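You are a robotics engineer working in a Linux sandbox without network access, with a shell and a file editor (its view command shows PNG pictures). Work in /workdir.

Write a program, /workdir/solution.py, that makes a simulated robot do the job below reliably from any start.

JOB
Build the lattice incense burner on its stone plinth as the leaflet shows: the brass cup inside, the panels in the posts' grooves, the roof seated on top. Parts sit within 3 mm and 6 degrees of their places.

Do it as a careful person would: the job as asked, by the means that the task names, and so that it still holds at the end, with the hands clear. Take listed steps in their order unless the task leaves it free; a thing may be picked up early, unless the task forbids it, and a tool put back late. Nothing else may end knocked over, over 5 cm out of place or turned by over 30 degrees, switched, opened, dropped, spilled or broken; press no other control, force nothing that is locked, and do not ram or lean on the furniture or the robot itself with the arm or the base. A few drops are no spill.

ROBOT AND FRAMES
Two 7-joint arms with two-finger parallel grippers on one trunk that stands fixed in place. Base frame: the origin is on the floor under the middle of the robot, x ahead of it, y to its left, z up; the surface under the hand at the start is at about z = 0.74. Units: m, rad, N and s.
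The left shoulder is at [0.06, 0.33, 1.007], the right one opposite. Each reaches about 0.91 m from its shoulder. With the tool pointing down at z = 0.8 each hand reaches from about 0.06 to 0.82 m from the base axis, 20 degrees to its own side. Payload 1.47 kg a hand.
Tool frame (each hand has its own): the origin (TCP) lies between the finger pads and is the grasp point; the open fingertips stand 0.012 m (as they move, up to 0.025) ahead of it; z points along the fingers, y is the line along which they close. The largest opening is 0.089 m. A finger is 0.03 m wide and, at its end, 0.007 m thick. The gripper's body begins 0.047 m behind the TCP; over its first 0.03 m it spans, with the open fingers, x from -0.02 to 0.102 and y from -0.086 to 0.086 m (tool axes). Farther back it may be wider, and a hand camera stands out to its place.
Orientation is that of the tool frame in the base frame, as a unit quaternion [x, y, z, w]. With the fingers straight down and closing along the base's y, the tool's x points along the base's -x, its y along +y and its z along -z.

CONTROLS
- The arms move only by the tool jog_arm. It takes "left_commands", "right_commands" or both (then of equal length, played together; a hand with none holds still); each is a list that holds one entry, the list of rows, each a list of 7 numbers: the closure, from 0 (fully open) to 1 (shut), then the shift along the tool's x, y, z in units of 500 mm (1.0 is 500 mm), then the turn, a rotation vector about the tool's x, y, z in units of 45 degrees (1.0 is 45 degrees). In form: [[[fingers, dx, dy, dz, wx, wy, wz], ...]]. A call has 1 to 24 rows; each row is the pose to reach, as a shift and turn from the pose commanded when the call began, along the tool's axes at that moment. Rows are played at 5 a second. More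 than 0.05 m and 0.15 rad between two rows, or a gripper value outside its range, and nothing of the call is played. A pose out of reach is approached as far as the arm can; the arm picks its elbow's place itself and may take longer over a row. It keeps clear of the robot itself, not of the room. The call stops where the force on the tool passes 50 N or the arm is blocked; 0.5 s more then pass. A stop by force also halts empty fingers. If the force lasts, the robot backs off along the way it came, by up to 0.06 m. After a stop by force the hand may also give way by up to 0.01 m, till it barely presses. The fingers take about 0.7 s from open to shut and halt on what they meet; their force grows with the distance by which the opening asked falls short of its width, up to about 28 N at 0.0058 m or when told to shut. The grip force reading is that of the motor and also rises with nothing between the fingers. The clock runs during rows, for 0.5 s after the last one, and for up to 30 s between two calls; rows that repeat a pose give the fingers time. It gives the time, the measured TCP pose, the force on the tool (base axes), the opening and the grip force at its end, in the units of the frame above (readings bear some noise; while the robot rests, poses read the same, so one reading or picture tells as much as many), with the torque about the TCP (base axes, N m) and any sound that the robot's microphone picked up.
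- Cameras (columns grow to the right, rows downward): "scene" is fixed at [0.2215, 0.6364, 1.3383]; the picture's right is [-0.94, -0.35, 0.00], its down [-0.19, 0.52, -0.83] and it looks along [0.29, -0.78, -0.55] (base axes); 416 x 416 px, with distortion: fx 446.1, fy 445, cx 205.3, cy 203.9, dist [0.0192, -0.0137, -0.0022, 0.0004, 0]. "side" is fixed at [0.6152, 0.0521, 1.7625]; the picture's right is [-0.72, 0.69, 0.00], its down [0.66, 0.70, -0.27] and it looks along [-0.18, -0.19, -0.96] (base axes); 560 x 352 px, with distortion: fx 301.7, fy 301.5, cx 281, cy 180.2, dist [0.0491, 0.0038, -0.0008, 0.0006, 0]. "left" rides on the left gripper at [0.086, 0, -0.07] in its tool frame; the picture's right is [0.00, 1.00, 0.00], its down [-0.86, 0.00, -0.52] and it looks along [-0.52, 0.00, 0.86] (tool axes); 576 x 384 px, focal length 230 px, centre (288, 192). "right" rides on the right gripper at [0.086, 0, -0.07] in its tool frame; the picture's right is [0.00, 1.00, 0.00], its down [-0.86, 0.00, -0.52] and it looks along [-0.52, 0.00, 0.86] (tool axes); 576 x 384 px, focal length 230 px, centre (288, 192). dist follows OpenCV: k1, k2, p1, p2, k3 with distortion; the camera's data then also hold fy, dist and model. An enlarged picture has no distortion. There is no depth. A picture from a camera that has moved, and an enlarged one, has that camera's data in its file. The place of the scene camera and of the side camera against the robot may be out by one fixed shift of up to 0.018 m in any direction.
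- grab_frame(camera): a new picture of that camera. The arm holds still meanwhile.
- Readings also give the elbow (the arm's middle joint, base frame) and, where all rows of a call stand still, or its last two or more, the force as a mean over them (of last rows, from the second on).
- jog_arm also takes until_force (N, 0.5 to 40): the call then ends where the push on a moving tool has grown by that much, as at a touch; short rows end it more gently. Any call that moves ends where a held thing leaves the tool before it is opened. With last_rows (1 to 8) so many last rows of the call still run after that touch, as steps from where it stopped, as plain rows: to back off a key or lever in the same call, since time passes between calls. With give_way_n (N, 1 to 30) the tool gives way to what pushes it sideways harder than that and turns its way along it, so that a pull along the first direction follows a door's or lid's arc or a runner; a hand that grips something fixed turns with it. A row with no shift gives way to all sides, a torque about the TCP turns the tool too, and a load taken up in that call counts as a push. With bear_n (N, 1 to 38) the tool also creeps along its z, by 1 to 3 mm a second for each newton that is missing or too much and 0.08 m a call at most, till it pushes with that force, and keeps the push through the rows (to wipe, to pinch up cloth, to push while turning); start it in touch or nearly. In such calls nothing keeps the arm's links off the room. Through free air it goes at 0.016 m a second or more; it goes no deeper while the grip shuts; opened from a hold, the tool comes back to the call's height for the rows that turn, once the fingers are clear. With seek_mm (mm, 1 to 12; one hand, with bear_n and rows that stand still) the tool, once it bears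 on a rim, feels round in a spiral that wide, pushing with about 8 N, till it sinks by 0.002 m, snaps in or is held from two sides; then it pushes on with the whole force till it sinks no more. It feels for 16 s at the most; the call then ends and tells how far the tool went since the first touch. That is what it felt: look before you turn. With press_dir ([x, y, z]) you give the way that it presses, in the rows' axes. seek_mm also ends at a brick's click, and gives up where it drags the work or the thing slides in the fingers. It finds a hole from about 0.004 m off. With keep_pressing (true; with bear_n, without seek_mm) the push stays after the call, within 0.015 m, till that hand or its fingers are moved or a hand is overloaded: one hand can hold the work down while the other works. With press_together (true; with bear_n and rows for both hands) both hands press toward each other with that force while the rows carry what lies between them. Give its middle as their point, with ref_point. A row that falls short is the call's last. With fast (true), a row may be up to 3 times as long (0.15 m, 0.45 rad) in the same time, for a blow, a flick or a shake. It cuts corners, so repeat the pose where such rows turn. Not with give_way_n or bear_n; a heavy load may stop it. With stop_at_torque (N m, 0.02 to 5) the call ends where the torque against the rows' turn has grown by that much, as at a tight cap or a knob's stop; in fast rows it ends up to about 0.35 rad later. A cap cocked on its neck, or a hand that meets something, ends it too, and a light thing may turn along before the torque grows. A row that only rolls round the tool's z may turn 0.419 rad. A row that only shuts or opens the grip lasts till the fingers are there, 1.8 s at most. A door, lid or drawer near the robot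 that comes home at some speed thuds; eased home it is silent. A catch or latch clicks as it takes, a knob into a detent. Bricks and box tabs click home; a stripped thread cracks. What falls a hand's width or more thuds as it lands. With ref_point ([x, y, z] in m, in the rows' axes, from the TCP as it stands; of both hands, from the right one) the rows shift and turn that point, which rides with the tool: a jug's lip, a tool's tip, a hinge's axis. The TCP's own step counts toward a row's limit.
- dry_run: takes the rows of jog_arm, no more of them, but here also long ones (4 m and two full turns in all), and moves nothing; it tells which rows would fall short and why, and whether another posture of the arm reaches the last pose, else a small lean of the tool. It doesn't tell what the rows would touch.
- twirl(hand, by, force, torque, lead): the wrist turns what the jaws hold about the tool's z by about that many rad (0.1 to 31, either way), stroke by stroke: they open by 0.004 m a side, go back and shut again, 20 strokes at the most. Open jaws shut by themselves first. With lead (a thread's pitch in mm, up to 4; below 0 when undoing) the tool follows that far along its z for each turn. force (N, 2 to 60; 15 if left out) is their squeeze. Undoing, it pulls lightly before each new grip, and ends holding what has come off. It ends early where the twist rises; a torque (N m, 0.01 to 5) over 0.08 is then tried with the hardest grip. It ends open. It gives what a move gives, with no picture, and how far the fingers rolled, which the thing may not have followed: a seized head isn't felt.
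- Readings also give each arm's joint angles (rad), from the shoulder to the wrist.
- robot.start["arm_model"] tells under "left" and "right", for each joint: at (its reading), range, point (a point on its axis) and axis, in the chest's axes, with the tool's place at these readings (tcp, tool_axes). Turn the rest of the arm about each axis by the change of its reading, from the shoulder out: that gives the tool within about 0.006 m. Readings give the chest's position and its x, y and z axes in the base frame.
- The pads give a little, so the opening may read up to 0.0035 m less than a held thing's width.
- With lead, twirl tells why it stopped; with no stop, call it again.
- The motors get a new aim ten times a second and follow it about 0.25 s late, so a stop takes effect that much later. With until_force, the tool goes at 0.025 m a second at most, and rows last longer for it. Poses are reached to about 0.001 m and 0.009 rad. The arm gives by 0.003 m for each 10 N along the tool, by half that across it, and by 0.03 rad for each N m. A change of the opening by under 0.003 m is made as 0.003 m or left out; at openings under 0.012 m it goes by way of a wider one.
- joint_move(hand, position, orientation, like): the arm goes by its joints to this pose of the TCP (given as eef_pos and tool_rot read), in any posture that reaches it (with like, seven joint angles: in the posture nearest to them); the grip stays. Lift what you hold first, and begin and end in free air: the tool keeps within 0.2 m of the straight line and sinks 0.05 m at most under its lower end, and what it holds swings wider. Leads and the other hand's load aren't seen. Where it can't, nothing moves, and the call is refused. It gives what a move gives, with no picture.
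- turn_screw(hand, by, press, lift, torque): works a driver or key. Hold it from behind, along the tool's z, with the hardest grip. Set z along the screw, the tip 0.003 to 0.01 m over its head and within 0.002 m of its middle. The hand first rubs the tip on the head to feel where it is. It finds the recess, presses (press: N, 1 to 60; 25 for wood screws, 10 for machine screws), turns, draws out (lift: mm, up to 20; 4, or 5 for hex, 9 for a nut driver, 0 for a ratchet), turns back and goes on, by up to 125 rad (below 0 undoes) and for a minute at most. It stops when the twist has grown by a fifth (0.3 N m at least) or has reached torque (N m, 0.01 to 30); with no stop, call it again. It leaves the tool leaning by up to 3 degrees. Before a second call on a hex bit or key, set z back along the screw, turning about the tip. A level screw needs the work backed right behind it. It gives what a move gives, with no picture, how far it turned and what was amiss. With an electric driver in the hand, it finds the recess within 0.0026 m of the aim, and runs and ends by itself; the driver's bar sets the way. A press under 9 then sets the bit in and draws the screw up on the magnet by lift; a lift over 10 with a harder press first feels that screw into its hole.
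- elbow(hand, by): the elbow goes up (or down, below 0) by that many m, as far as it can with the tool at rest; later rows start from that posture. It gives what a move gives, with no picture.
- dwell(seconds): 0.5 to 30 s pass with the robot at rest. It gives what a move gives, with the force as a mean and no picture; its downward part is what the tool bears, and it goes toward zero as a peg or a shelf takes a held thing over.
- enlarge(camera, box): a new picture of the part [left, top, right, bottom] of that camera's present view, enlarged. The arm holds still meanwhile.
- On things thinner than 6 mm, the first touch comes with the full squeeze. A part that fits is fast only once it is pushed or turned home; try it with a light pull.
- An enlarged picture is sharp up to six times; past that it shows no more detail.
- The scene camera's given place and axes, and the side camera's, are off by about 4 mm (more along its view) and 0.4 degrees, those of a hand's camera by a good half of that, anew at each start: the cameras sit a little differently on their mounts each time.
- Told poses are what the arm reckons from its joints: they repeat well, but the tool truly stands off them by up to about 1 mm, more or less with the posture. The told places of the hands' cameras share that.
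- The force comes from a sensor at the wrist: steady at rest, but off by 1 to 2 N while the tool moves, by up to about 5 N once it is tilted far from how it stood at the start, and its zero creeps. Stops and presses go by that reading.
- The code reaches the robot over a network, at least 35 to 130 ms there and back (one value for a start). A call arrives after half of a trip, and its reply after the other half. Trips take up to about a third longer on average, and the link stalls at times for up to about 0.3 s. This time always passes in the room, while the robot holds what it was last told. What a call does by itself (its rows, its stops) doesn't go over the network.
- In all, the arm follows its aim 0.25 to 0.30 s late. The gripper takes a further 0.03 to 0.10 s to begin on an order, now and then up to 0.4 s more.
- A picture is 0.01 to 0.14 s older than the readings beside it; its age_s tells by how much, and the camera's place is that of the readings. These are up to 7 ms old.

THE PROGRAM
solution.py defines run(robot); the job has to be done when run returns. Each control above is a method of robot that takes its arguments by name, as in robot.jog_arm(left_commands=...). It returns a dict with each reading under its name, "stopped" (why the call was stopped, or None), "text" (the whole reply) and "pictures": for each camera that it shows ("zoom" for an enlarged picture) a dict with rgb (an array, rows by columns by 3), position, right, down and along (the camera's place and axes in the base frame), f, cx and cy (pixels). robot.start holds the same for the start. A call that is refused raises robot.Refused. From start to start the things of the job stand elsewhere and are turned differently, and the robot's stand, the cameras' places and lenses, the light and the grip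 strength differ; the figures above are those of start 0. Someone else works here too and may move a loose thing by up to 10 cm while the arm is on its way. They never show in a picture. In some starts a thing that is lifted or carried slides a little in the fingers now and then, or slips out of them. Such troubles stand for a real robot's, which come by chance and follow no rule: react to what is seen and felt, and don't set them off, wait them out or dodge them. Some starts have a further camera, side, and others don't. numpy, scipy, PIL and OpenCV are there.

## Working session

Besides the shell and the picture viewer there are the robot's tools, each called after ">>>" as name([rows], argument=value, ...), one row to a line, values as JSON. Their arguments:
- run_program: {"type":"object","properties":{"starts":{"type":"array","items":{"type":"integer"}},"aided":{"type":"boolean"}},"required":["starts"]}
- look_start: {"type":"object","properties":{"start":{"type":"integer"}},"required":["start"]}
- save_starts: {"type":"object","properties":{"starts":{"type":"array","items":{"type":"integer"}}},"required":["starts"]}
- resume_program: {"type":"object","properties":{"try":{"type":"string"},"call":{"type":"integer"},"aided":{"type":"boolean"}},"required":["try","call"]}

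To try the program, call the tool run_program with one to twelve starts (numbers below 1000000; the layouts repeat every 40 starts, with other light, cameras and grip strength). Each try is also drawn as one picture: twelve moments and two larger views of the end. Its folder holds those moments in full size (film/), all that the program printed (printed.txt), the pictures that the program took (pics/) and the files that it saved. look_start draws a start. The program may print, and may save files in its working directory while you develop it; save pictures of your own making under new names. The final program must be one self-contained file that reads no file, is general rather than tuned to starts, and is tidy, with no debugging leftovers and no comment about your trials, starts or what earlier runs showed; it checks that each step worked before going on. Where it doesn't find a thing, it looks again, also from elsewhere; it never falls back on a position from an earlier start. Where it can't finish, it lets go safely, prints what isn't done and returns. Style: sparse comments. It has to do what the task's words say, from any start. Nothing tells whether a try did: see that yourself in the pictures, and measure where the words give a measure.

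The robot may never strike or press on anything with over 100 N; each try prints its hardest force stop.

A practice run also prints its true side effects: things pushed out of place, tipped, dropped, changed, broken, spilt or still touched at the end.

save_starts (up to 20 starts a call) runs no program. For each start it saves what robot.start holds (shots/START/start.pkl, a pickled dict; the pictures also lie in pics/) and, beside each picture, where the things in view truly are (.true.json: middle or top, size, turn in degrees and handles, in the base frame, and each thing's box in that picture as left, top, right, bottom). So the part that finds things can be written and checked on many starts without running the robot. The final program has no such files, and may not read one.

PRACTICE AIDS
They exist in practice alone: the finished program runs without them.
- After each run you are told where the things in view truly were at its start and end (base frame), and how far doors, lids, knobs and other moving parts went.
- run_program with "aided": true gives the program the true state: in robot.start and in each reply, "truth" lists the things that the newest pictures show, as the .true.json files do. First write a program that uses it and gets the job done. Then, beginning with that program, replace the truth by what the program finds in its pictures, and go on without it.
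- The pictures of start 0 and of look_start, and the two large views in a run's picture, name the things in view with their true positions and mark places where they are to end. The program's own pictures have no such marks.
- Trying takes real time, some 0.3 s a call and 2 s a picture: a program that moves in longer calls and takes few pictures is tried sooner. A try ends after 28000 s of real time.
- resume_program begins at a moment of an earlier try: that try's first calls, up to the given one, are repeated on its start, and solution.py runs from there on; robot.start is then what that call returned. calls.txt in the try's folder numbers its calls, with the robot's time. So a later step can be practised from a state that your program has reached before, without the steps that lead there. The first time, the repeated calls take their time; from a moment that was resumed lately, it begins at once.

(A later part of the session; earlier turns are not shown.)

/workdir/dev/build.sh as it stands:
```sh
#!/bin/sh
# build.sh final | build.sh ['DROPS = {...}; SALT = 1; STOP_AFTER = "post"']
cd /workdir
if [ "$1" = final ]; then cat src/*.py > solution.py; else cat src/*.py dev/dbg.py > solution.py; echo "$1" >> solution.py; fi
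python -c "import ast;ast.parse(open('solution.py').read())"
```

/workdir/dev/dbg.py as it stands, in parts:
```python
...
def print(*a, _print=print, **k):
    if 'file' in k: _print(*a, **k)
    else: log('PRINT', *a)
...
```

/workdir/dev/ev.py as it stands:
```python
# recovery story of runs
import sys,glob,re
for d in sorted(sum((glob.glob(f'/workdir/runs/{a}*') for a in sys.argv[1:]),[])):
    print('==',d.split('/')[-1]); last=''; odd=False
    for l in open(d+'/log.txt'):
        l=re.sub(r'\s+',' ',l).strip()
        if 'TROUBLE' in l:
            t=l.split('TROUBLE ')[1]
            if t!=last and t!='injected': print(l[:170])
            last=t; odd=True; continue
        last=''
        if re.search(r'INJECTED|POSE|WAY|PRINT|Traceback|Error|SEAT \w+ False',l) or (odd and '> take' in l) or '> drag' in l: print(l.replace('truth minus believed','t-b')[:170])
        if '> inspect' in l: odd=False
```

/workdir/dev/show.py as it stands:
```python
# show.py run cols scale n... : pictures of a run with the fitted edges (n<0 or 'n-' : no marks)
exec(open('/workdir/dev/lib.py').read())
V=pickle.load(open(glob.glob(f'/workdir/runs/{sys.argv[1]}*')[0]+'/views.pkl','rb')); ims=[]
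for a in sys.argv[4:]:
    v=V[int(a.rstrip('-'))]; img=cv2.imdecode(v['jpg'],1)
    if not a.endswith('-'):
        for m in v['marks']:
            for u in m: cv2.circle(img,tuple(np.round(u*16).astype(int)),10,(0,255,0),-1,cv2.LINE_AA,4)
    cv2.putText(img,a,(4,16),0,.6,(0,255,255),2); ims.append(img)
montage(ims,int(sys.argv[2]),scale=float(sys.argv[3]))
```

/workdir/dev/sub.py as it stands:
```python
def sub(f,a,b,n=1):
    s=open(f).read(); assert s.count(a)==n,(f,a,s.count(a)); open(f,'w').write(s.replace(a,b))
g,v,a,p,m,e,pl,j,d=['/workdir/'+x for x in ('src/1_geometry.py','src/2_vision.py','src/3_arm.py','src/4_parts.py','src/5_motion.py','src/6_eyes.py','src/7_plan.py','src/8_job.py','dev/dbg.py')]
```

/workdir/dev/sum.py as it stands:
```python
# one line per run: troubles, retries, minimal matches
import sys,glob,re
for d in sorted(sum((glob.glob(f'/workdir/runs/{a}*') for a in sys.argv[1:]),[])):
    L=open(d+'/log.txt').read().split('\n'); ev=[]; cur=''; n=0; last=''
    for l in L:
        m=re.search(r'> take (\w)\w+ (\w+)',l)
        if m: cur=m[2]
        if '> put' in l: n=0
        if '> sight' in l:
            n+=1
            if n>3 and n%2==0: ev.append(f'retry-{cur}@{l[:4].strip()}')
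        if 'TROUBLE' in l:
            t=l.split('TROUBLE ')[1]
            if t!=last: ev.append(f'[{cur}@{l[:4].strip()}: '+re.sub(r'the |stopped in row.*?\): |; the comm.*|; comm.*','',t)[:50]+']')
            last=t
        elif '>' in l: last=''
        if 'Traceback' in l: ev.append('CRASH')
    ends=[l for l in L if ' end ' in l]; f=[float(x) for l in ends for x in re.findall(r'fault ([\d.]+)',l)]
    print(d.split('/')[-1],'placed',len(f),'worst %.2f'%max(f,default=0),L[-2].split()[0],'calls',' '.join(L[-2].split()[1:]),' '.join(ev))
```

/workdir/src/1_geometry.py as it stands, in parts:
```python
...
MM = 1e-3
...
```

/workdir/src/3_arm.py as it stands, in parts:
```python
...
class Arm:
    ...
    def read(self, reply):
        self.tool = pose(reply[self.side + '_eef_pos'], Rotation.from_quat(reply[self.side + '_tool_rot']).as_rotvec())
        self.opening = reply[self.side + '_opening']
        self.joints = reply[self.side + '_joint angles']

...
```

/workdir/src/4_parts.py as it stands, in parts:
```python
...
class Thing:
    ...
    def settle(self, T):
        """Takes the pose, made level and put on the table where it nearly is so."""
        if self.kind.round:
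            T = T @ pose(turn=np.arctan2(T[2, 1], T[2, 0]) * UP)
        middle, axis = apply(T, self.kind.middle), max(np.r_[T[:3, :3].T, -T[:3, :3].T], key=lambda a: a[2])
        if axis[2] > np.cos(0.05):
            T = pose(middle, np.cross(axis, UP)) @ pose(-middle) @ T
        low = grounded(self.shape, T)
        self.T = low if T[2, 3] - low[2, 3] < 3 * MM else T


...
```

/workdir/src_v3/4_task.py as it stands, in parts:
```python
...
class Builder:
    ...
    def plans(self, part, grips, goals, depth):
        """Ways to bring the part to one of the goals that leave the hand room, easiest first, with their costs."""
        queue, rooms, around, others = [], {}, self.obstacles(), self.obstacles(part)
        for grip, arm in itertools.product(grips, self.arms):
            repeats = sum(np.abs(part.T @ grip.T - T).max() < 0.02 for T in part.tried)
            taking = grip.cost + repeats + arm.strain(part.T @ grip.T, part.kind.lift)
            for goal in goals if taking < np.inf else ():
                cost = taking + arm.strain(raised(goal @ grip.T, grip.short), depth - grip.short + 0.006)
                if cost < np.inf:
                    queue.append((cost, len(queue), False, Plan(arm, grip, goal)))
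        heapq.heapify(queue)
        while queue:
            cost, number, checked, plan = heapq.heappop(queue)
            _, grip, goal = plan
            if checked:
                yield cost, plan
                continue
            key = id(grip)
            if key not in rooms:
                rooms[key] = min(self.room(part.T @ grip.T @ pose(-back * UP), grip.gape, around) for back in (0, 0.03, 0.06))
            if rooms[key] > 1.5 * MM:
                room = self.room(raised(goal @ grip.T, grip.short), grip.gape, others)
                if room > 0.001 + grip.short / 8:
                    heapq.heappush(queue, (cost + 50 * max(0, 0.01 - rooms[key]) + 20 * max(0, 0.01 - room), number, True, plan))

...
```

```bash
cd /workdir; python dev/sum.py 032; python dev/ev.py 032 | cut -c1-175
```

```text
032_start60 placed 10 worst 0.26 894 calls cpu 196 [panel@292: right arm held thing left tool] [panel@401: right arm fell short] [roof@570: injected] [roof@662: injected] [roof@712: injected] [roof@762: injected] [roof@812: injected]
032_start61 placed 9 worst 0.24 1331 calls cpu 339 [roof@403: injected] [roof@490: injected] [roof@574: injected] [roof@685: injected] [roof@770: injected] [roof@822: roof was not gripped] [roof@873: roof was not gripped] [roof@924: roof was not gripped] [roof@975: roof was not gripped] [roof@1026: roof was not gripped] [roof@1077: roof was not gripped] [roof@1129: roof was not gripped] [roof@1181: roof was not gripped] [roof@1233: roof was not gripped] [roof@1285: roof was not gripped]
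032_start62 placed 10 worst 0.52 966 calls cpu 235 [post@178: left arm held thing left tool] [roof@456: injected] [roof@611: roof is not where it was] [roof@695: injected] [roof@783: injected] [roof@834: injected] [roof@884: injected]
032_start63 placed 10 worst 0.43 733 calls cpu 172 [roof@407: injected] [roof@494: injected] [roof@546: injected] [roof@599: injected] [roof@652: injected]
== 032_start60
292 ! TROUBLE the right arm stopped in row 4 (right hand): the held thing left the tool; the commanded pose is now the measured one
328 POSE panel [126, 127, 128, 129, 130] (574.8 -306.0 747.2|-35.7 76.8) q 0.81 filled 0.92 t-b [-0.52 -0.93 0.31] yaw -36 tilt 103 5s
328 WAY panel [ 0.94 0.45 -0.14 0.3 ] (624.3 -242.2 766.2|144.3 103.2) t-b [-0.52 -0.93 0.31] yaw -36 tilt 103
333 > take right panel (624.3 -242.2 767.0|144.3 103.2) tilt 0.23 slope -0.15 twist 0.87 stretch 0.450 cost 2.2 -> (585.5 50.6 742.5|120.0 90.0) tilt 0.00
364 POSE panel [134, 135, 136, 137, 138] (513.2 8.9 741.7|-60.0 90.0) q 0.86 filled 0.86 t-b [-0.2 -0.62 0.32] yaw -60 tilt 90 6s
364 WAY panel [ 0.91 0.32 -0.12 0.33] (585.2 50.4 741.6|120.0 90.0) t-b [-0.2 -0.62 0.32] yaw -60 tilt 90
366 > take right panel (585.2 50.4 742.5|120.0 90.0) tilt 0.87 slope -0.00 twist -0.12 stretch 0.363 cost 2.2 -> (690.3 18.2 767.5|-0.1 0.0) tilt -0.70
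401 ! TROUBLE the right arm fell short
436 POSE panel [159, 160, 161, 162, 163] (686.7 18.5 766.9|0.5 0.2) q 0.82 filled 0.41 t-b [ 3.26 -0.35 0.61] yaw -180 tilt 0 5s
436 WAY panel [ 0.69 0.22 -0.43 0. ] (686.7 18.5 766.9|0.5 0.2) t-b [ 3.26 -0.35 0.61] yaw -180 tilt 0
439 > take left panel (686.7 18.4 766.9|0.5 0.0) tilt 0.17 slope -0.00 twist 0.47 stretch 0.590 cost 0.0 -> (690.0 18.1 767.4|-0.1 0.0) tilt 0.17
570 INJECTED DROP roof 0.63 (681.5 87.7 884.8|7.4 0.2)
607 POSE roof [221, 222, 223, 224, 225] (575.0 128.7 787.4|-117.7 141.9) q 0.82 filled 0.95 t-b [ 0.13 -0.17 0.87] yaw -118 tilt 142 4s
617 > take left roof (575.0 128.7 793.9|-117.7 141.9) tilt 0.00 slope -0.79 twist -1.69 stretch 0.262 cost 0.5 -> (541.0 364.6 776.0|30.0 35.5) tilt 0.00
650 POSE roof [229, 230, 231, 232, 233] (553.3 348.8 738.7|-150.1 0.1) q 0.78 filled 0.83 t-b [-0.27 -0.77 0.83] yaw 30 tilt 0 4s
651 > take left roof (553.3 348.8 740.0|-150.1 0.0) tilt 0.10 slope -0.00 twist -0.30 stretch 0.395 cost 0.0 -> (690.1 60.3 845.2|179.9 0.0) tilt 0.10
662 INJECTED DROP roof 0.91 (690.0 60.3 884.2|-179.9 0.1)
699 POSE roof [242, 243, 244, 245, 246] (680.3 84.2 848.8|91.4 6.4) q 0.75 filled 0.63 t-b [-0.06 -0.61 1.85] yaw 2 tilt 6 5s
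702 > take left roof (680.3 84.2 848.8|91.4 6.4) tilt 0.18 slope 0.08 twist 0.40 stretch 0.554 cost 0.0 -> (690.3 60.5 845.4|89.6 0.0) tilt 0.10
712 INJECTED DROP roof -9.00 (681.7 83.1 884.4|91.3 6.6)
749 POSE roof [256, 257, 258, 259, 260] (680.5 84.7 849.0|91.3 6.4) q 0.75 filled 0.63 t-b [-0.24 -1.09 1.73] yaw 2 tilt 6 5s
752 > take left roof (680.5 84.7 849.0|91.3 6.4) tilt 0.09 slope 0.11 twist 1.18 stretch 0.568 cost 0.0 -> (690.0 60.3 845.1|-0.2 0.0) tilt 0.10
762 INJECTED DROP roof -9.00 (681.0 84.9 884.2|91.3 6.2)
799 POSE roof [270, 271, 272, 273, 274] (678.8 84.8 848.7|91.1 6.7) q 0.75 filled 0.64 t-b [-0.52 -0.35 1.96] yaw 1 tilt 6 5s
802 > take left roof (678.8 84.8 848.7|91.1 6.7) tilt 0.22 slope 0.01 twist -0.39 stretch 0.551 cost 0.0 -> (690.2 60.1 844.6|89.8 0.0) tilt 0.10
812 INJECTED DROP roof -9.00 (678.1 84.0 883.9|91.0 6.2)
849 POSE roof [284, 285, 286, 287, 288] (677.9 85.9 848.7|91.0 6.5) q 0.75 filled 0.65 t-b [-0.6 -0.3 1.01] yaw 1 tilt 6 5s
852 > take left roof (677.9 85.9 848.7|91.0 6.5) tilt 0.25 slope 0.08 twist 0.39 stretch 0.534 cost 0.0 -> (690.0 60.2 844.6|89.9 0.0) tilt 0.17
== 032_start61
403 INJECTED DROP roof 0.70 (641.7 10.3 884.4|0.0 0.2)
440 POSE roof [174, 175, 176, 177, 178] (601.1 258.8 787.4|82.5 141.9) q 0.81 filled 0.94 t-b [-0.84 -0.7 0.86] yaw 82 tilt 142 7s
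445 > take right roof (601.1 258.8 793.9|82.5 141.9) tilt 0.01 slope -0.79 twist -0.90 stretch 0.545 cost 0.5 -> (511.8 -164.3 776.0|-60.0 35.5) tilt -0.00
478 POSE roof [182, 183, 184, 185, 186] (517.5 -171.9 739.2|120.4 0.4) q 0.77 filled 0.89 t-b [0.62 0.07 0.31] yaw -60 tilt 0 7s
479 > take right roof (517.4 -172.1 740.0|120.4 0.0) tilt 0.10 slope -0.00 twist -0.59 stretch 0.389 cost 0.0 -> (640.3 11.3 845.0|-179.8 0.0) tilt 0.10
490 INJECTED DROP roof 0.64 (640.7 11.1 884.6|-179.8 0.3)
526 POSE roof [195, 196, 197, 198, 199] (493.0 -139.9 787.8|148.4 142.1) q 0.81 filled 0.96 t-b [0.51 0.32 0.49] yaw -31 tilt 142 7s
531 > take right roof (493.0 -139.9 794.0|148.4 142.1) tilt 0.00 slope -0.79 twist 0.71 stretch 0.597 cost 0.5 -> (563.2 190.9 776.0|-0.0 35.5) tilt -0.00
562 POSE roof [203, 204, 205, 206, 207] (573.2 192.1 739.2|90.7 0.3) q 0.78 filled 0.89 t-b [-0.29 -0.99 0.31] yaw -179 tilt 0 8s
563 > take left roof (573.3 192.0 740.0|90.7 0.0) tilt 0.10 slope -0.00 twist -0.51 stretch 0.435 cost 0.0 -> (639.9 11.2 844.6|90.2 0.0) tilt 0.10
574 INJECTED DROP roof 0.63 (639.7 10.8 884.8|90.2 0.3)
612 POSE roof [216, 217, 218, 219, 220] (601.4 208.7 787.4|165.3 142.2) q 0.79 filled 0.96 t-b [ 0.07 -1.32 0.89] yaw 165 tilt 142 5s
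616 > drag push left [-129.9 75. 0. ] from (682.3 185.6 823.4|0.0 174.3) cost 0.38 0s
637 POSE roof [222, 223, 224, 225, 226] (487.6 226.0 787.6|-160.5 142.0) q 0.81 filled 0.95 t-b [ 0.26 -1.19 0.66] yaw -161 tilt 142 4s
642 > take left roof (487.6 226.0 793.9|-160.5 142.0) tilt -0.00 slope 0.79 twist -1.06 stretch 0.620 cost 0.5 -> (503.2 -179.1 776.0|-0.0 35.5) tilt 0.00
673 POSE roof [229, 230, 231, 232, 233] (511.9 -178.8 739.2|90.1 0.3) q 0.77 filled 0.89 t-b [ 0.28 -0.12 0.29] yaw 0 tilt 0 4s
674 > take right roof (511.7 -178.9 740.0|90.1 0.0) tilt 0.10 slope 0.00 twist 0.46 stretch 0.380 cost 0.0 -> (640.0 11.5 844.4|90.2 0.0) tilt 0.10
685 INJECTED DROP roof 0.60 (625.4 -13.2 883.8|90.1 0.1)
722 POSE roof [242, 243, 244, 245, 246] (593.3 -121.9 787.5|105.0 142.1) q 0.80 filled 0.92 t-b [-0.13 0.39 0.79] yaw 15 tilt 142 4s
727 > take right roof (593.3 -121.9 794.0|105.0 142.1) tilt 0.00 slope -0.79 twist 0.01 stretch 0.528 cost 0.5 -> (563.2 190.9 776.0|-0.0 35.5) tilt -0.00
758 POSE roof [250, 251, 252, 253, 254] (570.2 192.3 739.1|-90.7 0.2) q 0.78 filled 0.89 t-b [ 0.82 -1.21 0.36] yaw 89 tilt 0 4s
759 > take left roof (570.2 192.2 740.0|-90.7 0.0) tilt 0.10 slope -0.00 twist 0.25 stretch 0.430 cost 0.0 -> (640.0 11.6 844.4|-89.8 0.0) tilt 0.10
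770 INJECTED DROP roof 0.62 (640.9 11.7 885.1|-89.9 0.1)
808 POSE roof [263, 264, 265, 266, 267] (651.9 216.2 790.4|-79.2 148.5) q 0.79 filled 0.94 t-b [-0.22 -1.19 0.8 ] yaw -79 tilt 149 4s
813 > take right roof (651.9 216.2 798.3|-79.2 148.5) tilt 0.33 slope -0.85 twist -1.90 stretch 0.546 cost 0.5 -> (511.8 -164.3 776.0|30.0 35.5) tilt 0.00
822 ! TROUBLE the roof was not gripped
858 POSE roof [277, 278, 279, 280, 281] (652.1 216.2 790.4|-79.2 148.5) q 0.79 filled 0.95 t-b [-0.45 -1.12 0.8 ] yaw -79 tilt 149 4s
863 > take right roof (652.1 216.2 798.3|-79.2 148.5) tilt -0.33 slope 0.85 twist 1.25 stretch 0.546 cost 0.5 -> (520.3 -196.2 776.0|180.0 35.5) tilt 0.00
873 ! TROUBLE the roof was not gripped
910 POSE roof [291, 292, 293, 294, 295] (652.1 216.1 790.3|-79.2 148.5) q 0.78 filled 0.94 t-b [-0.4 -0.98 0.82] yaw -79 tilt 149 4s
915 > take right roof (652.1 216.1 798.3|-79.2 148.5) tilt 0.33 slope -0.85 twist -1.89 stretch 0.546 cost 0.5 -> (511.8 -164.3 776.0|30.0 35.5) tilt 0.00
924 ! TROUBLE the roof was not gripped
960 POSE roof [305, 306, 307, 308, 309] (651.9 216.0 790.4|-79.2 148.5) q 0.78 filled 0.94 t-b [-0.21 -0.96 0.8 ] yaw -79 tilt 149 5s
965 > take right roof (651.9 216.0 798.3|-79.2 148.5) tilt -0.33 slope 0.85 twist 1.25 stretch 0.546 cost 0.5 -> (520.3 -196.2 776.0|180.0 35.5) tilt 0.00
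975 ! TROUBLE the roof was not gripped
1012 POSE roof [319, 320, 321, 322, 323] (652.8 217.6 790.6|-79.4 149.3) q 0.78 filled 0.94 t-b [-0.8 -1.03 0.73] yaw -80 tilt 150 5s
1017 > take right roof (652.8 217.6 798.7|-79.4 149.3) tilt 0.39 slope -0.86 twist -1.84 stretch 0.548 cost 0.5 -> (511.8 -164.3 776.0|30.0 35.5) tilt 0.00
1026 ! TROUBLE the roof was not gripped
1062 POSE roof [333, 334, 335, 336, 337] (652.8 217.5 790.7|-79.4 149.3) q 0.77 filled 0.94 t-b [-0.8 -0.96 0.63] yaw -80 tilt 150 5s
1067 > take right roof (652.8 217.5 798.7|-79.4 149.3) tilt -0.39 slope 0.86 twist 1.30 stretch 0.548 cost 0.5 -> (520.3 -196.2 776.0|180.0 35.5) tilt 0.00
1077 ! TROUBLE the roof was not gripped
1114 POSE roof [347, 348, 349, 350, 351] (652.7 217.5 790.7|-79.4 149.2) q 0.77 filled 0.94 t-b [-0.7 -0.95 0.6 ] yaw -80 tilt 150 5s
1119 > take right roof (652.7 217.5 798.7|-79.4 149.2) tilt -0.39 slope 0.86 twist 1.30 stretch 0.548 cost 0.5 -> (520.3 -196.2 776.0|180.0 35.5) tilt 0.00
1129 ! TROUBLE the roof was not gripped
1166 POSE roof [361, 362, 363, 364, 365] (652.7 217.5 791.1|-79.3 149.4) q 0.76 filled 0.94 t-b [-0.69 -0.83 0.32] yaw -80 tilt 150 5s
1171 > take right roof (652.7 217.5 798.8|-79.3 149.4) tilt -0.40 slope 0.86 twist 1.30 stretch 0.548 cost 0.5 -> (520.3 -196.2 776.0|180.0 35.5) tilt 0.00
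1181 ! TROUBLE the roof was not gripped
1218 POSE roof [375, 376, 377, 378, 379] (652.7 217.6 790.8|-79.4 149.2) q 0.77 filled 0.94 t-b [-0.67 -0.95 0.5 ] yaw -80 tilt 150 5s
1223 > take right roof (652.7 217.6 798.7|-79.4 149.2) tilt -0.40 slope 0.86 twist 1.30 stretch 0.548 cost 0.5 -> (520.3 -196.2 776.0|180.0 35.5) tilt 0.00
1233 ! TROUBLE the roof was not gripped
1270 POSE roof [389, 390, 391, 392, 393] (652.7 217.4 790.7|-79.4 149.3) q 0.77 filled 0.95 t-b [-0.67 -0.83 0.63] yaw -80 tilt 150 5s
1275 > take right roof (652.7 217.4 798.7|-79.4 149.3) tilt -0.39 slope 0.86 twist 1.30 stretch 0.548 cost 0.5 -> (520.3 -196.2 776.0|180.0 35.5) tilt 0.00
1285 ! TROUBLE the roof was not gripped
1322 POSE roof [403, 404, 405, 406, 407] (652.8 217.4 790.9|-79.4 149.3) q 0.76 filled 0.94 t-b [-0.8 -0.81 0.5 ] yaw -80 tilt 150 4s
1325 PRINT Not finished: a roof could not be seated. Not in place: roof.
== 032_start62
178 ! TROUBLE the left arm stopped in row 5 (left hand): the held thing left the tool; the commanded pose is now the measured one
215 POSE post [78, 79, 80, 81, 82] (696.9 425.3 744.8|-5.8 0.2) q 0.68 filled 0.53 t-b [ 0.22 -1.16 1.23] yaw -5 tilt 0 7s
215 WAY post [ 0.87 -0.07] (696.9 425.3 744.8|-5.8 0.2) t-b [ 0.22 -1.16 1.23] yaw -5 tilt 0
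219 > take left post (696.8 425.2 744.8|-5.8 0.0) tilt 0.10 slope -0.00 twist -0.25 stretch 0.549 cost 0.0 -> (598.2 68.3 749.8|0.1 0.0) tilt 0.10
456 INJECTED DROP roof 0.74 (640.8 110.6 883.9|0.2 0.1)
493 POSE roof [188, 189, 190, 191, 192] (596.0 334.1 787.2|172.7 142.2) q 0.81 filled 0.94 t-b [ 0.04 -0.83 1.1 ] yaw 173 tilt 142 7s
497 > drag push left [-90. 0. 0.] from (680.9 327.5 823.4|-0.0 174.3) cost 0.29 0s
518 POSE roof [194, 195, 196, 197, 198] (519.5 336.0 787.3|173.2 142.1) q 0.82 filled 0.96 t-b [-0.48 -1. 1. ] yaw 173 tilt 142 8s
519 > drag push left [-25. -43.3 0. ] from (566.5 431.5 796.9|90.0 174.3) cost 0.82 1s
545 POSE roof [199, 200, 201, 202, 203] (511.6 314.6 787.2|171.1 142.1) q 0.82 filled 0.95 t-b [-0.47 -0.91 1.09] yaw 171 tilt 142 8s
546 > drag push left [-12.94 -48.3 0. ] from (545.4 402.4 796.9|90.0 174.3) cost 0.45 0s
572 POSE roof [204, 205, 206, 207, 208] (502.8 280.7 787.3|169.0 142.0) q 0.82 filled 0.95 t-b [-0.63 -1.35 0.9 ] yaw 169 tilt 142 7s
573 > drag push left [-12.94 -48.3 0. ] from (538.1 367.6 796.9|90.0 174.3) cost 0.42 0s
599 POSE roof [209, 210, 211, 212, 213] (493.5 246.5 787.2|167.5 142.0) q 0.81 filled 0.94 t-b [-0.24 -0.7 1.08] yaw 168 tilt 142 7s
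604 > take left roof (493.5 246.5 793.9|167.5 142.0) tilt 0.78 slope 0.79 twist -1.72 stretch 0.636 cost 1.3 -> (524.0 -192.5 776.0|30.0 35.5) tilt 0.79
611 ! TROUBLE the roof is not where it was
647 POSE roof [222, 223, 224, 225, 226] (485.2 247.8 787.4|169.2 142.0) q 0.79 filled 0.95 t-b [-0.06 -1.45 0.87] yaw 169 tilt 142 4s
650 > take left roof (485.2 247.8 793.9|169.2 142.0) tilt 0.78 slope 0.79 twist -1.70 stretch 0.624 cost 1.3 -> (524.0 -192.5 776.0|30.0 35.5) tilt 0.79
682 POSE roof [230, 231, 232, 233, 234] (522.2 -184.5 739.0|-64.3 0.2) q 0.78 filled 0.89 t-b [ 0.88 -0.45 0.47] yaw 26 tilt 0 4s
684 > take left roof (522.1 -184.6 740.0|-64.3 0.0) tilt 0.10 slope -0.00 twist 0.50 stretch 0.595 cost 0.0 -> (640.3 110.6 846.4|-89.9 0.0) tilt 0.10
695 INJECTED DROP roof 0.80 (640.2 109.4 883.9|-90.0 0.2)
732 POSE roof [243, 244, 245, 246, 247] (708.1 -16.3 806.0|-168.7 129.7) q 0.81 filled 0.79 t-b [-0.88 -0.23 0.8 ] yaw 11 tilt 130 7s
735 > take left roof (708.1 -16.3 807.7|-168.7 129.7) tilt 0.29 slope -0.64 twist -0.39 stretch 0.513 cost 0.5 -> (530.3 420.9 776.0|120.0 35.5) tilt -0.00
767 POSE roof [251, 252, 253, 254, 255] (528.8 424.7 738.4|120.5 0.3) q 0.75 filled 0.81 t-b [ 0.37 -0.7 1.08] yaw -60 tilt 0 4s
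772 > take left roof (528.6 424.7 740.0|120.5 0.0) tilt 0.10 slope -0.00 twist -0.45 stretch 0.381 cost 0.0 -> (640.4 110.9 846.3|90.1 0.0) tilt 0.10
783 INJECTED DROP roof 0.62 (621.8 163.2 884.9|95.2 0.2)
820 POSE roof [264, 265, 266, 267, 268] (588.5 230.5 753.4|-159.1 14.0) q 0.73 filled 0.86 t-b [ 0.07 -0.11 2. ] yaw -69 tilt 14 4s
823 > take left roof (588.5 230.5 755.0|-159.1 14.0) tilt 0.10 slope 0.24 twist 0.53 stretch 0.407 cost 0.0 -> (640.3 110.8 846.4|-179.9 0.0) tilt 0.10
834 INJECTED DROP roof 0.80 (640.6 110.6 886.8|-179.6 0.3)
871 POSE roof [278, 279, 280, 281, 282] (620.0 154.0 846.7|8.0 6.8) q 0.71 filled 0.72 t-b [-0.4 -0.31 1.03] yaw -82 tilt 7 5s
874 > take left roof (620.0 154.0 846.7|8.0 6.8) tilt 0.18 slope 0.09 twist 0.43 stretch 0.474 cost 0.0 -> (640.3 110.5 846.2|0.1 0.0) tilt 0.10
884 INJECTED DROP roof -9.00 (621.3 153.8 892.8|8.1 6.7)
921 POSE roof [292, 293, 294, 295, 296] (619.8 154.4 846.8|97.6 6.6) q 0.72 filled 0.65 t-b [-0.24 -0.7 0.9 ] yaw -83 tilt 7 4s
924 > take left roof (619.8 154.4 846.8|97.6 6.6) tilt 0.09 slope 0.12 twist 1.22 stretch 0.489 cost 0.0 -> (640.3 110.5 846.3|0.3 0.0) tilt 0.10
== 032_start63
407 INJECTED DROP roof 0.77 (540.3 -38.9 884.9|0.1 0.1)
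444 POSE roof [174, 175, 176, 177, 178] (445.8 237.4 787.5|123.1 141.7) q 0.72 filled 0.94 t-b [ 0.26 -0.07 0.65] yaw 123 tilt 142 7s
449 > take left roof (445.8 237.4 793.8|123.1 141.7) tilt -0.00 slope -0.79 twist 0.91 stretch 0.556 cost 0.5 -> (384.2 95.6 776.0|-120.0 35.5) tilt -0.00
481 POSE roof [182, 183, 184, 185, 186] (379.9 88.7 738.9|-119.2 0.5) q 0.70 filled 0.88 t-b [0.17 0.03 0.62] yaw -119 tilt 0 8s
483 > take right roof (379.8 89.0 740.0|-119.2 0.0) tilt 0.10 slope 0.00 twist -0.64 stretch 0.433 cost 0.0 -> (539.5 -38.0 846.5|-89.8 0.0) tilt 0.10
494 INJECTED DROP roof 0.85 (539.6 -37.8 885.0|-89.9 0.1)
532 POSE roof [195, 196, 197, 198, 199] (502.2 -9.4 846.1|-6.5 6.0) q 0.67 filled 0.63 t-b [ 1.06 -0.77 1.52] yaw -97 tilt 6 7s
536 > take right roof (502.2 -9.4 846.1|-6.5 6.0) tilt 0.12 slope 0.10 twist 0.03 stretch 0.460 cost 0.0 -> (539.4 -38.0 847.1|0.2 0.0) tilt 0.10
546 INJECTED DROP roof -9.00 (503.4 -9.0 891.7|-6.7 5.9)
584 POSE roof [209, 210, 211, 212, 213] (500.0 -8.1 846.1|-6.5 6.1) q 0.66 filled 0.64 t-b [ 0.39 -1. 1.57] yaw -97 tilt 6 6s
589 > take left roof (500.0 -8.1 846.1|-6.5 6.1) tilt 0.21 slope -0.02 twist -0.25 stretch 0.442 cost 0.0 -> (539.5 -38.2 846.7|0.0 0.0) tilt 0.10
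599 INJECTED DROP roof -9.00 (500.8 -9.0 891.2|-6.4 6.0)
637 POSE roof [223, 224, 225, 226, 227] (492.4 -4.5 845.2|173.8 6.9) q 0.67 filled 0.65 t-b [0.25 0.26 1.48] yaw -97 tilt 7 4s
641 > take right roof (492.4 -4.5 845.2|173.8 6.9) tilt 0.03 slope 0.10 twist 0.81 stretch 0.461 cost 0.0 -> (539.4 -38.2 846.8|90.1 0.0) tilt 0.10
652 INJECTED DROP roof 0.70 (534.8 -35.8 889.9|96.7 0.6)
688 POSE roof [237, 238, 239, 240, 241] (519.1 -27.9 849.6|-63.7 5.6) q 0.71 filled 0.62 t-b [ 0.9 -1.21 1.01] yaw -154 tilt 6 4s
691 > take right roof (519.1 -27.9 849.6|-63.7 5.6) tilt 0.06 slope 0.09 twist 0.66 stretch 0.470 cost 0.0 -> (539.5 -38.0 846.0|-89.8 0.0) tilt 0.10
```

```bash
cd /workdir; awk '$1>=812 && $1<=823' runs/032_start61/log.txt | cut -c1-250; for s in 60 61 62 63; do echo == $s; grep -E "TEXT|INJECTED|> release|> set_down" runs/032_start$s/log.txt | awk '$1>400' | cut -c1-110 | sed 's/\[.*//' | tr '\n' ';' | tr -s ' '; echo; done; ls runs/032_start61; sed -n '815,825p' runs/032_start61/calls.txt | cut -c1-200; python dev/show.py 032_start61 3 0.75 263 264 265 266 268 269 270
```

```text
 813  > take right roof (651.9 216.2 798.3|-79.2 148.5) tilt 0.33 slope -0.85 twist -1.90 stretch 0.546 cost 0.5 -> (511.8 -164.3 776.0|30.0 35.5) tilt 0.00
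 816   fit locate ROOF pic [269] q 0.70 (644.1 212.7 798.2|-79.6 148.6) d [-1.86  1.64 -0.05  3.18 -0.25 -7.61]
 816   LOCATE roof truth minus believed [ 7.68  2.12 -7.05] yaw -79 tilt 149 (644.1 212.7 798.2|-79.6 148.6)
 818   move right {'until_force': 6} to (576.5 205.7 829.4|-79.6 119.5) err [-0.67  0.31 -0.33] 2 mrad open 29.2  
 819   fit locate ROOF pic [270] q 0.65 (639.3 214.7 798.3|-79.0 148.8) d [  0.31   0.68   0.02   0.76  -2.91 -28.21]
 819   LOCATE roof truth minus believed [12.34  0.3  -7.05] yaw -79 tilt 149 (639.3 214.7 798.3|-79.0 148.8)
 822   ! TROUBLE the roof was not gripped
 822  ! TROUBLE the roof was not gripped
 822 > let_go [-0.4 -0.1 -0.3  1.9  0.2  1.1 -0.7] [-1.3 -1.5  1.9  1.5  0.9  0.3  2.1]
 822 > seek [-0.4 -0.1 -0.3  1.9  0.2  1.1 -0.7] [-1.3 -1.5  1.9  1.5  0.9  0.3  2.1]
 822  > park [-0.4 -0.1 -0.3  1.9  0.2  1.1 -0.7] [-1.3 -1.5  1.9  1.5  0.9  0.3  2.1]
== 60
 469 > release ; 512 > release ; 552 > release ; 570 INJECTED DROP roof 0.63 (681.5 87.7 884.8|7.4 0.2); 630 > set_down ; 631 > release ; 662 INJECTED DROP roof 0.91 (690.0 60.3 884.2|-179.9 0.1); 712 INJECTED DROP roof -9.00 (681.7 83.1 884.4|91.3 6.6); 762 INJECTED DROP roof -9.00 (681.0 84.9 884.2|91.3 6.2); 812 INJECTED DROP roof -9.00 (678.1 84.0 883.9|91.0 6.2); 882 > release ;
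== 61
 403 INJECTED DROP roof 0.70 (641.7 10.3 884.4|0.0 0.2); 458 > set_down ; 459 > release ; 490 INJECTED DROP roof 0.64 (640.7 11.1 884.6|-179.8 0.3); 543 > set_down ; 544 > release ; 574 INJECTED DROP roof 0.63 (639.7 10.8 884.8|90.2 0.3); 654 > set_down ; 655 > release ; 685 INJECTED DROP roof 0.60 (625.4 -13.2 883.8|90.1 0.1); 739 > set_down ; 740 > release ; 770 INJECTED DROP roof 0.62 (640.9 11.7 885.1|-89.9 0.1);
== 62
 438 > release ; 456 INJECTED DROP roof 0.74 (640.8 110.6 883.9|0.2 0.1); 663 > set_down ; 664 > release ; 695 INJECTED DROP roof 0.80 (640.2 109.4 883.9|-90.0 0.2); 747 > set_down ; 748 > release ; 783 INJECTED DROP roof 0.62 (621.8 163.2 884.9|95.2 0.2); 834 INJECTED DROP roof 0.80 (640.6 110.6 886.8|-179.6 0.3); 884 INJECTED DROP roof -9.00 (621.3 153.8 892.8|8.1 6.7); 954 > release ;
== 63
 407 INJECTED DROP roof 0.77 (540.3 -38.9 884.9|0.1 0.1); 461 > set_down ; 462 > release ; 494 INJECTED DROP roof 0.85 (539.6 -37.8 885.0|-89.9 0.1); 546 INJECTED DROP roof -9.00 (503.4 -9.0 891.7|-6.7 5.9); 599 INJECTED DROP roof -9.00 (500.8 -9.0 891.2|-6.4 6.0); 652 INJECTED DROP roof 0.70 (534.8 -35.8 889.9|96.7 0.6); 721 > release ;
calls.txt
cases.pkl
film
film.png
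log.txt
pics
printed.txt
solution.py
views.pkl
815 1263.4 s jog_arm
816 1263.5 s enlarge
817 1264.5 s jog_arm
818 1267.2 s jog_arm
819 1267.3 s enlarge
820 1268.3 s jog_arm
821 1269.9 s jog_arm
822 1271.4 s jog_arm
823 1272.4 s jog_arm
824 1273.4 s jog_arm
825 1274.7 s joint_move
```

View /tmp/m.png

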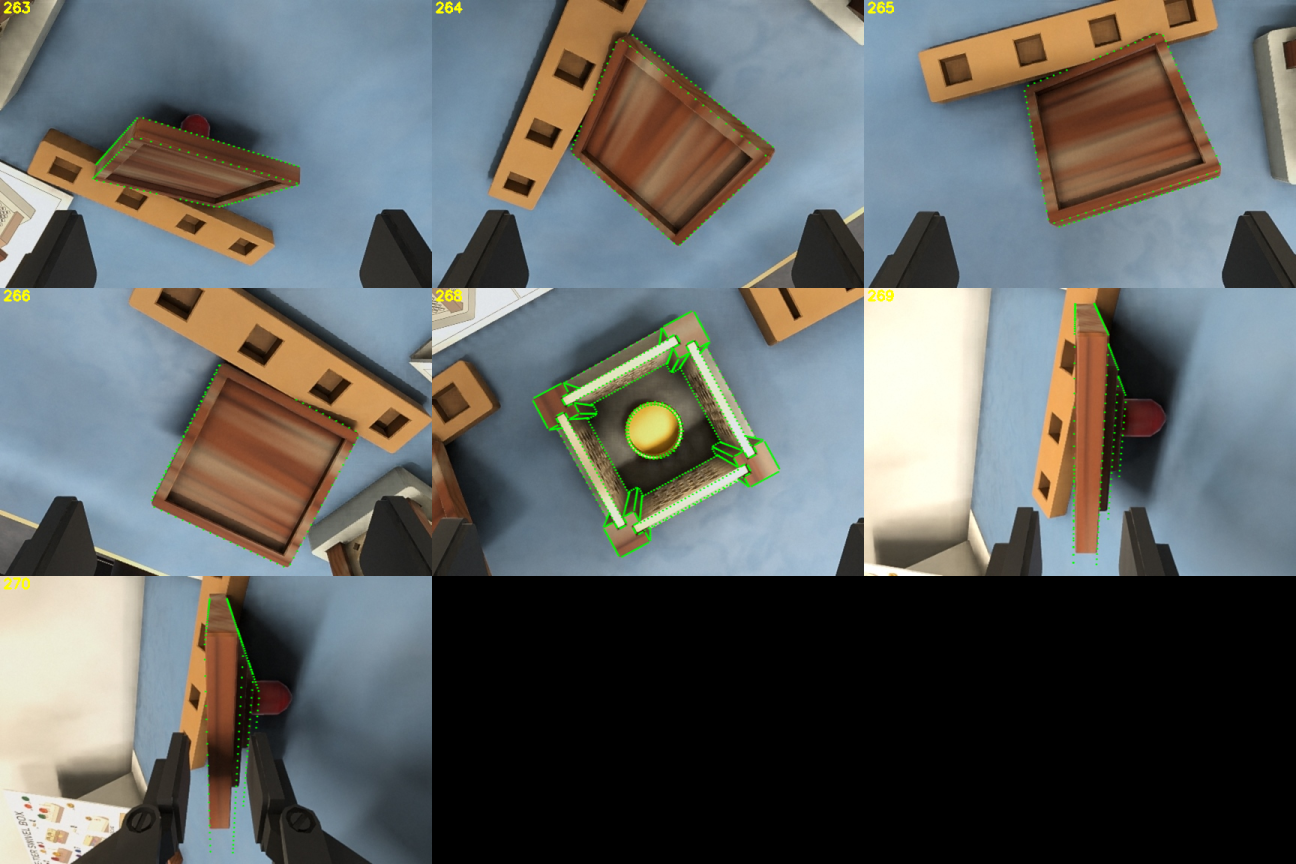

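```bash
cd /workdir; python - <<'E'
exec(open('/workdir/dev/sub.py').read())
sub(p,"self.T = low if T[2, 3] - low[2, 3] < 3 * MM else T","self.T = low if abs(T[2, 3] - low[2, 3]) < 3 * MM else T")
sub(pl,"for goal in goals if taking < np.inf else ():","for goal in goals if taking < np.inf and repeats < 2 else ():")
E
cat > solution.py <<'E'
def run(robot):
    robot.dwell(seconds=1)
E
```

```text
(no output)
```

>>> resume_program(try="032_start62", call=683)

```text
start 62: the program ran to its end; ended at 1034 s after 1 calls; force stops 0; side effects: none; picture: runs/033_start62/film.png
truly, at the start (base frame, m): brass ash cup middle [0.527, -0.101, 0.752], turned -163.0 degrees; grooved post middle [0.701, 0.489, 0.797], turned -94.0 degrees; grooved post middle [0.697, 0.424, 0.797], turned -4.0 degrees; grooved post middle [0.692, 0.359, 0.797], turned -94.0 degrees; grooved post middle [0.687, 0.294, 0.797], turned 176.0 degrees; lattice panel middle [0.695, -0.06, 0.787], turned 1.0 degrees; lattice panel middle [0.696, -0.104, 0.787], turned 1.0 degrees; lattice panel middle [0.696, -0.148, 0.787], turned 1.0 degrees; lattice panel middle [0.697, -0.192, 0.787], turned 1.0 degrees; stepped roof middle [0.58, 0.394, 0.769], turned -178.0 degrees; black thumb nut middle [0.51, 0.71, 0.752], turned -90.0 degrees; brass collar middle [0.51, 0.8, 0.744], turned -90.0 degrees; swivel cover middle [0.6, 0.73, 0.746], turned -87.0 degrees; carousel disc middle [0.627, -0.69, 0.765], turned -70.0 degrees
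truly, at the end (base frame, m): brass ash cup middle [0.64, 0.11, 0.774], turned -163.0 degrees; grooved post middle [0.682, 0.152, 0.801], turned 179.0 degrees; grooved post middle [0.598, 0.068, 0.801], turned 1.0 degrees; grooved post middle [0.598, 0.152, 0.801], turned -90.0 degrees; grooved post middle [0.682, 0.068, 0.801], turned 90.0 degrees; lattice panel middle [0.682, 0.11, 0.809], turned -90.0 degrees; lattice panel middle [0.64, 0.153, 0.809], turned 0.0 degrees; lattice panel middle [0.64, 0.069, 0.809], turned 0.0 degrees; lattice panel middle [0.597, 0.111, 0.809], turned 90.0 degrees; stepped roof middle [0.523, -0.185, 0.769], turned 26.0 degrees; black thumb nut middle [0.51, 0.71, 0.752], turned -90.0 degrees; carousel disc middle [0.627, -0.69, 0.765], turned -70.0 degrees; swivel cover middle [0.6, 0.73, 0.746], turned -87.0 degrees; brass collar middle [0.51, 0.8, 0.744], turned -90.0 degrees; dark tier middle [0.7, 0.73, 0.751], turned -93.0 degrees
```

>>> resume_program(try="032_start62", call=770)

```text
start 62: the program ran to its end; ended at 1191 s after 1 calls; force stops 0; side effects: none; picture: runs/034_start62/film.png
truly, at the start (base frame, m): brass ash cup middle [0.527, -0.101, 0.752], turned -163.0 degrees; grooved post middle [0.701, 0.489, 0.797], turned -94.0 degrees; grooved post middle [0.697, 0.424, 0.797], turned -4.0 degrees; grooved post middle [0.692, 0.359, 0.797], turned -94.0 degrees; grooved post middle [0.687, 0.294, 0.797], turned 176.0 degrees; lattice panel middle [0.695, -0.06, 0.787], turned 1.0 degrees; lattice panel middle [0.696, -0.104, 0.787], turned 1.0 degrees; lattice panel middle [0.696, -0.148, 0.787], turned 1.0 degrees; lattice panel middle [0.697, -0.192, 0.787], turned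 1.0 degrees; stepped roof middle [0.58, 0.394, 0.769], turned -178.0 degrees; black thumb nut middle [0.51, 0.71, 0.752], turned -90.0 degrees; brass collar middle [0.51, 0.8, 0.744], turned -90.0 degrees; swivel cover middle [0.6, 0.73, 0.746], turned -87.0 degrees; carousel disc middle [0.627, -0.69, 0.765], turned -70.0 degrees
truly, at the end (base frame, m): brass ash cup middle [0.64, 0.11, 0.774], turned -163.0 degrees; grooved post middle [0.682, 0.152, 0.801], turned 179.0 degrees; grooved post middle [0.598, 0.068, 0.801], turned 1.0 degrees; grooved post middle [0.598, 0.152, 0.801], turned -90.0 degrees; grooved post middle [0.682, 0.068, 0.801], turned 90.0 degrees; lattice panel middle [0.682, 0.111, 0.809], turned -90.0 degrees; lattice panel middle [0.64, 0.153, 0.809], turned 0.0 degrees; lattice panel middle [0.64, 0.069, 0.809], turned 0.0 degrees; lattice panel middle [0.597, 0.111, 0.809], turned 90.0 degrees; stepped roof middle [0.53, 0.418, 0.769], turned -62.0 degrees; black thumb nut middle [0.51, 0.71, 0.752], turned -90.0 degrees; carousel disc middle [0.627, -0.69, 0.765], turned -70.0 degrees; swivel cover middle [0.6, 0.73, 0.746], turned -87.0 degrees; brass collar middle [0.51, 0.8, 0.744], turned -90.0 degrees; dark tier middle [0.7, 0.73, 0.751], turned -93.0 degrees
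```

```bash
cd /workdir; rm -rf src_v4; cp -r src src_v4; dev/build.sh final; awk 'length>120{print FILENAME":"FNR}' solution.py; python dev/names.py | grep -E "UNDEF|unused globals|never read"; wc solution.py
cat > dev/judge.py <<'E'
# paste the 'truly, at the end' lines on stdin: geometry of the burner from the true places
import sys,re,numpy as np
for l in sys.stdin:
    it=[(m[1].split()[-1],np.array(eval(m[2])),float(m[3])) for m in re.finditer(r'([a-z ]+) middle (\[.*?\]), turned (\S+) degrees',l)]
    P=[i for i in it if i[0]=='post']
    if len(P)<4: print('posts seen',len(P)); continue
    c=np.mean([p[1] for p in P],0); out=[]
    for n,p,y in it:
        d=p-c
        if n=='cup': out.append((n,np.r_[d[:2],p[2]-.774],0))
        if n=='roof': out.append((n,np.r_[d[:2],p[2]-.8745],(y+45)%90-45))
        if n=='post': s=np.sign(d[:2]); out.append((n,np.r_[d[:2]-.042*s,p[2]-.801],(y-np.degrees(np.arctan2(-s[1],-s[0]))+45+180)%360-180))
        if n=='panel': k=np.abs(d[:2]).argmax(); e=d[:2].copy(); e[k]-=.042*np.sign(e[k]); out.append((n,np.r_[e,p[2]-.8095],(y-90*(k==0)+90)%180-90))
    print(len(out),'parts; worst %.1f mm %.0f deg'%(max(np.linalg.norm(o[1]) for o in out)*1e3,max(abs(o[2]) for o in out)))
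E
```

```text
unused globals ['run']
attrs never read []
 1579  9831 78040 solution.py
```

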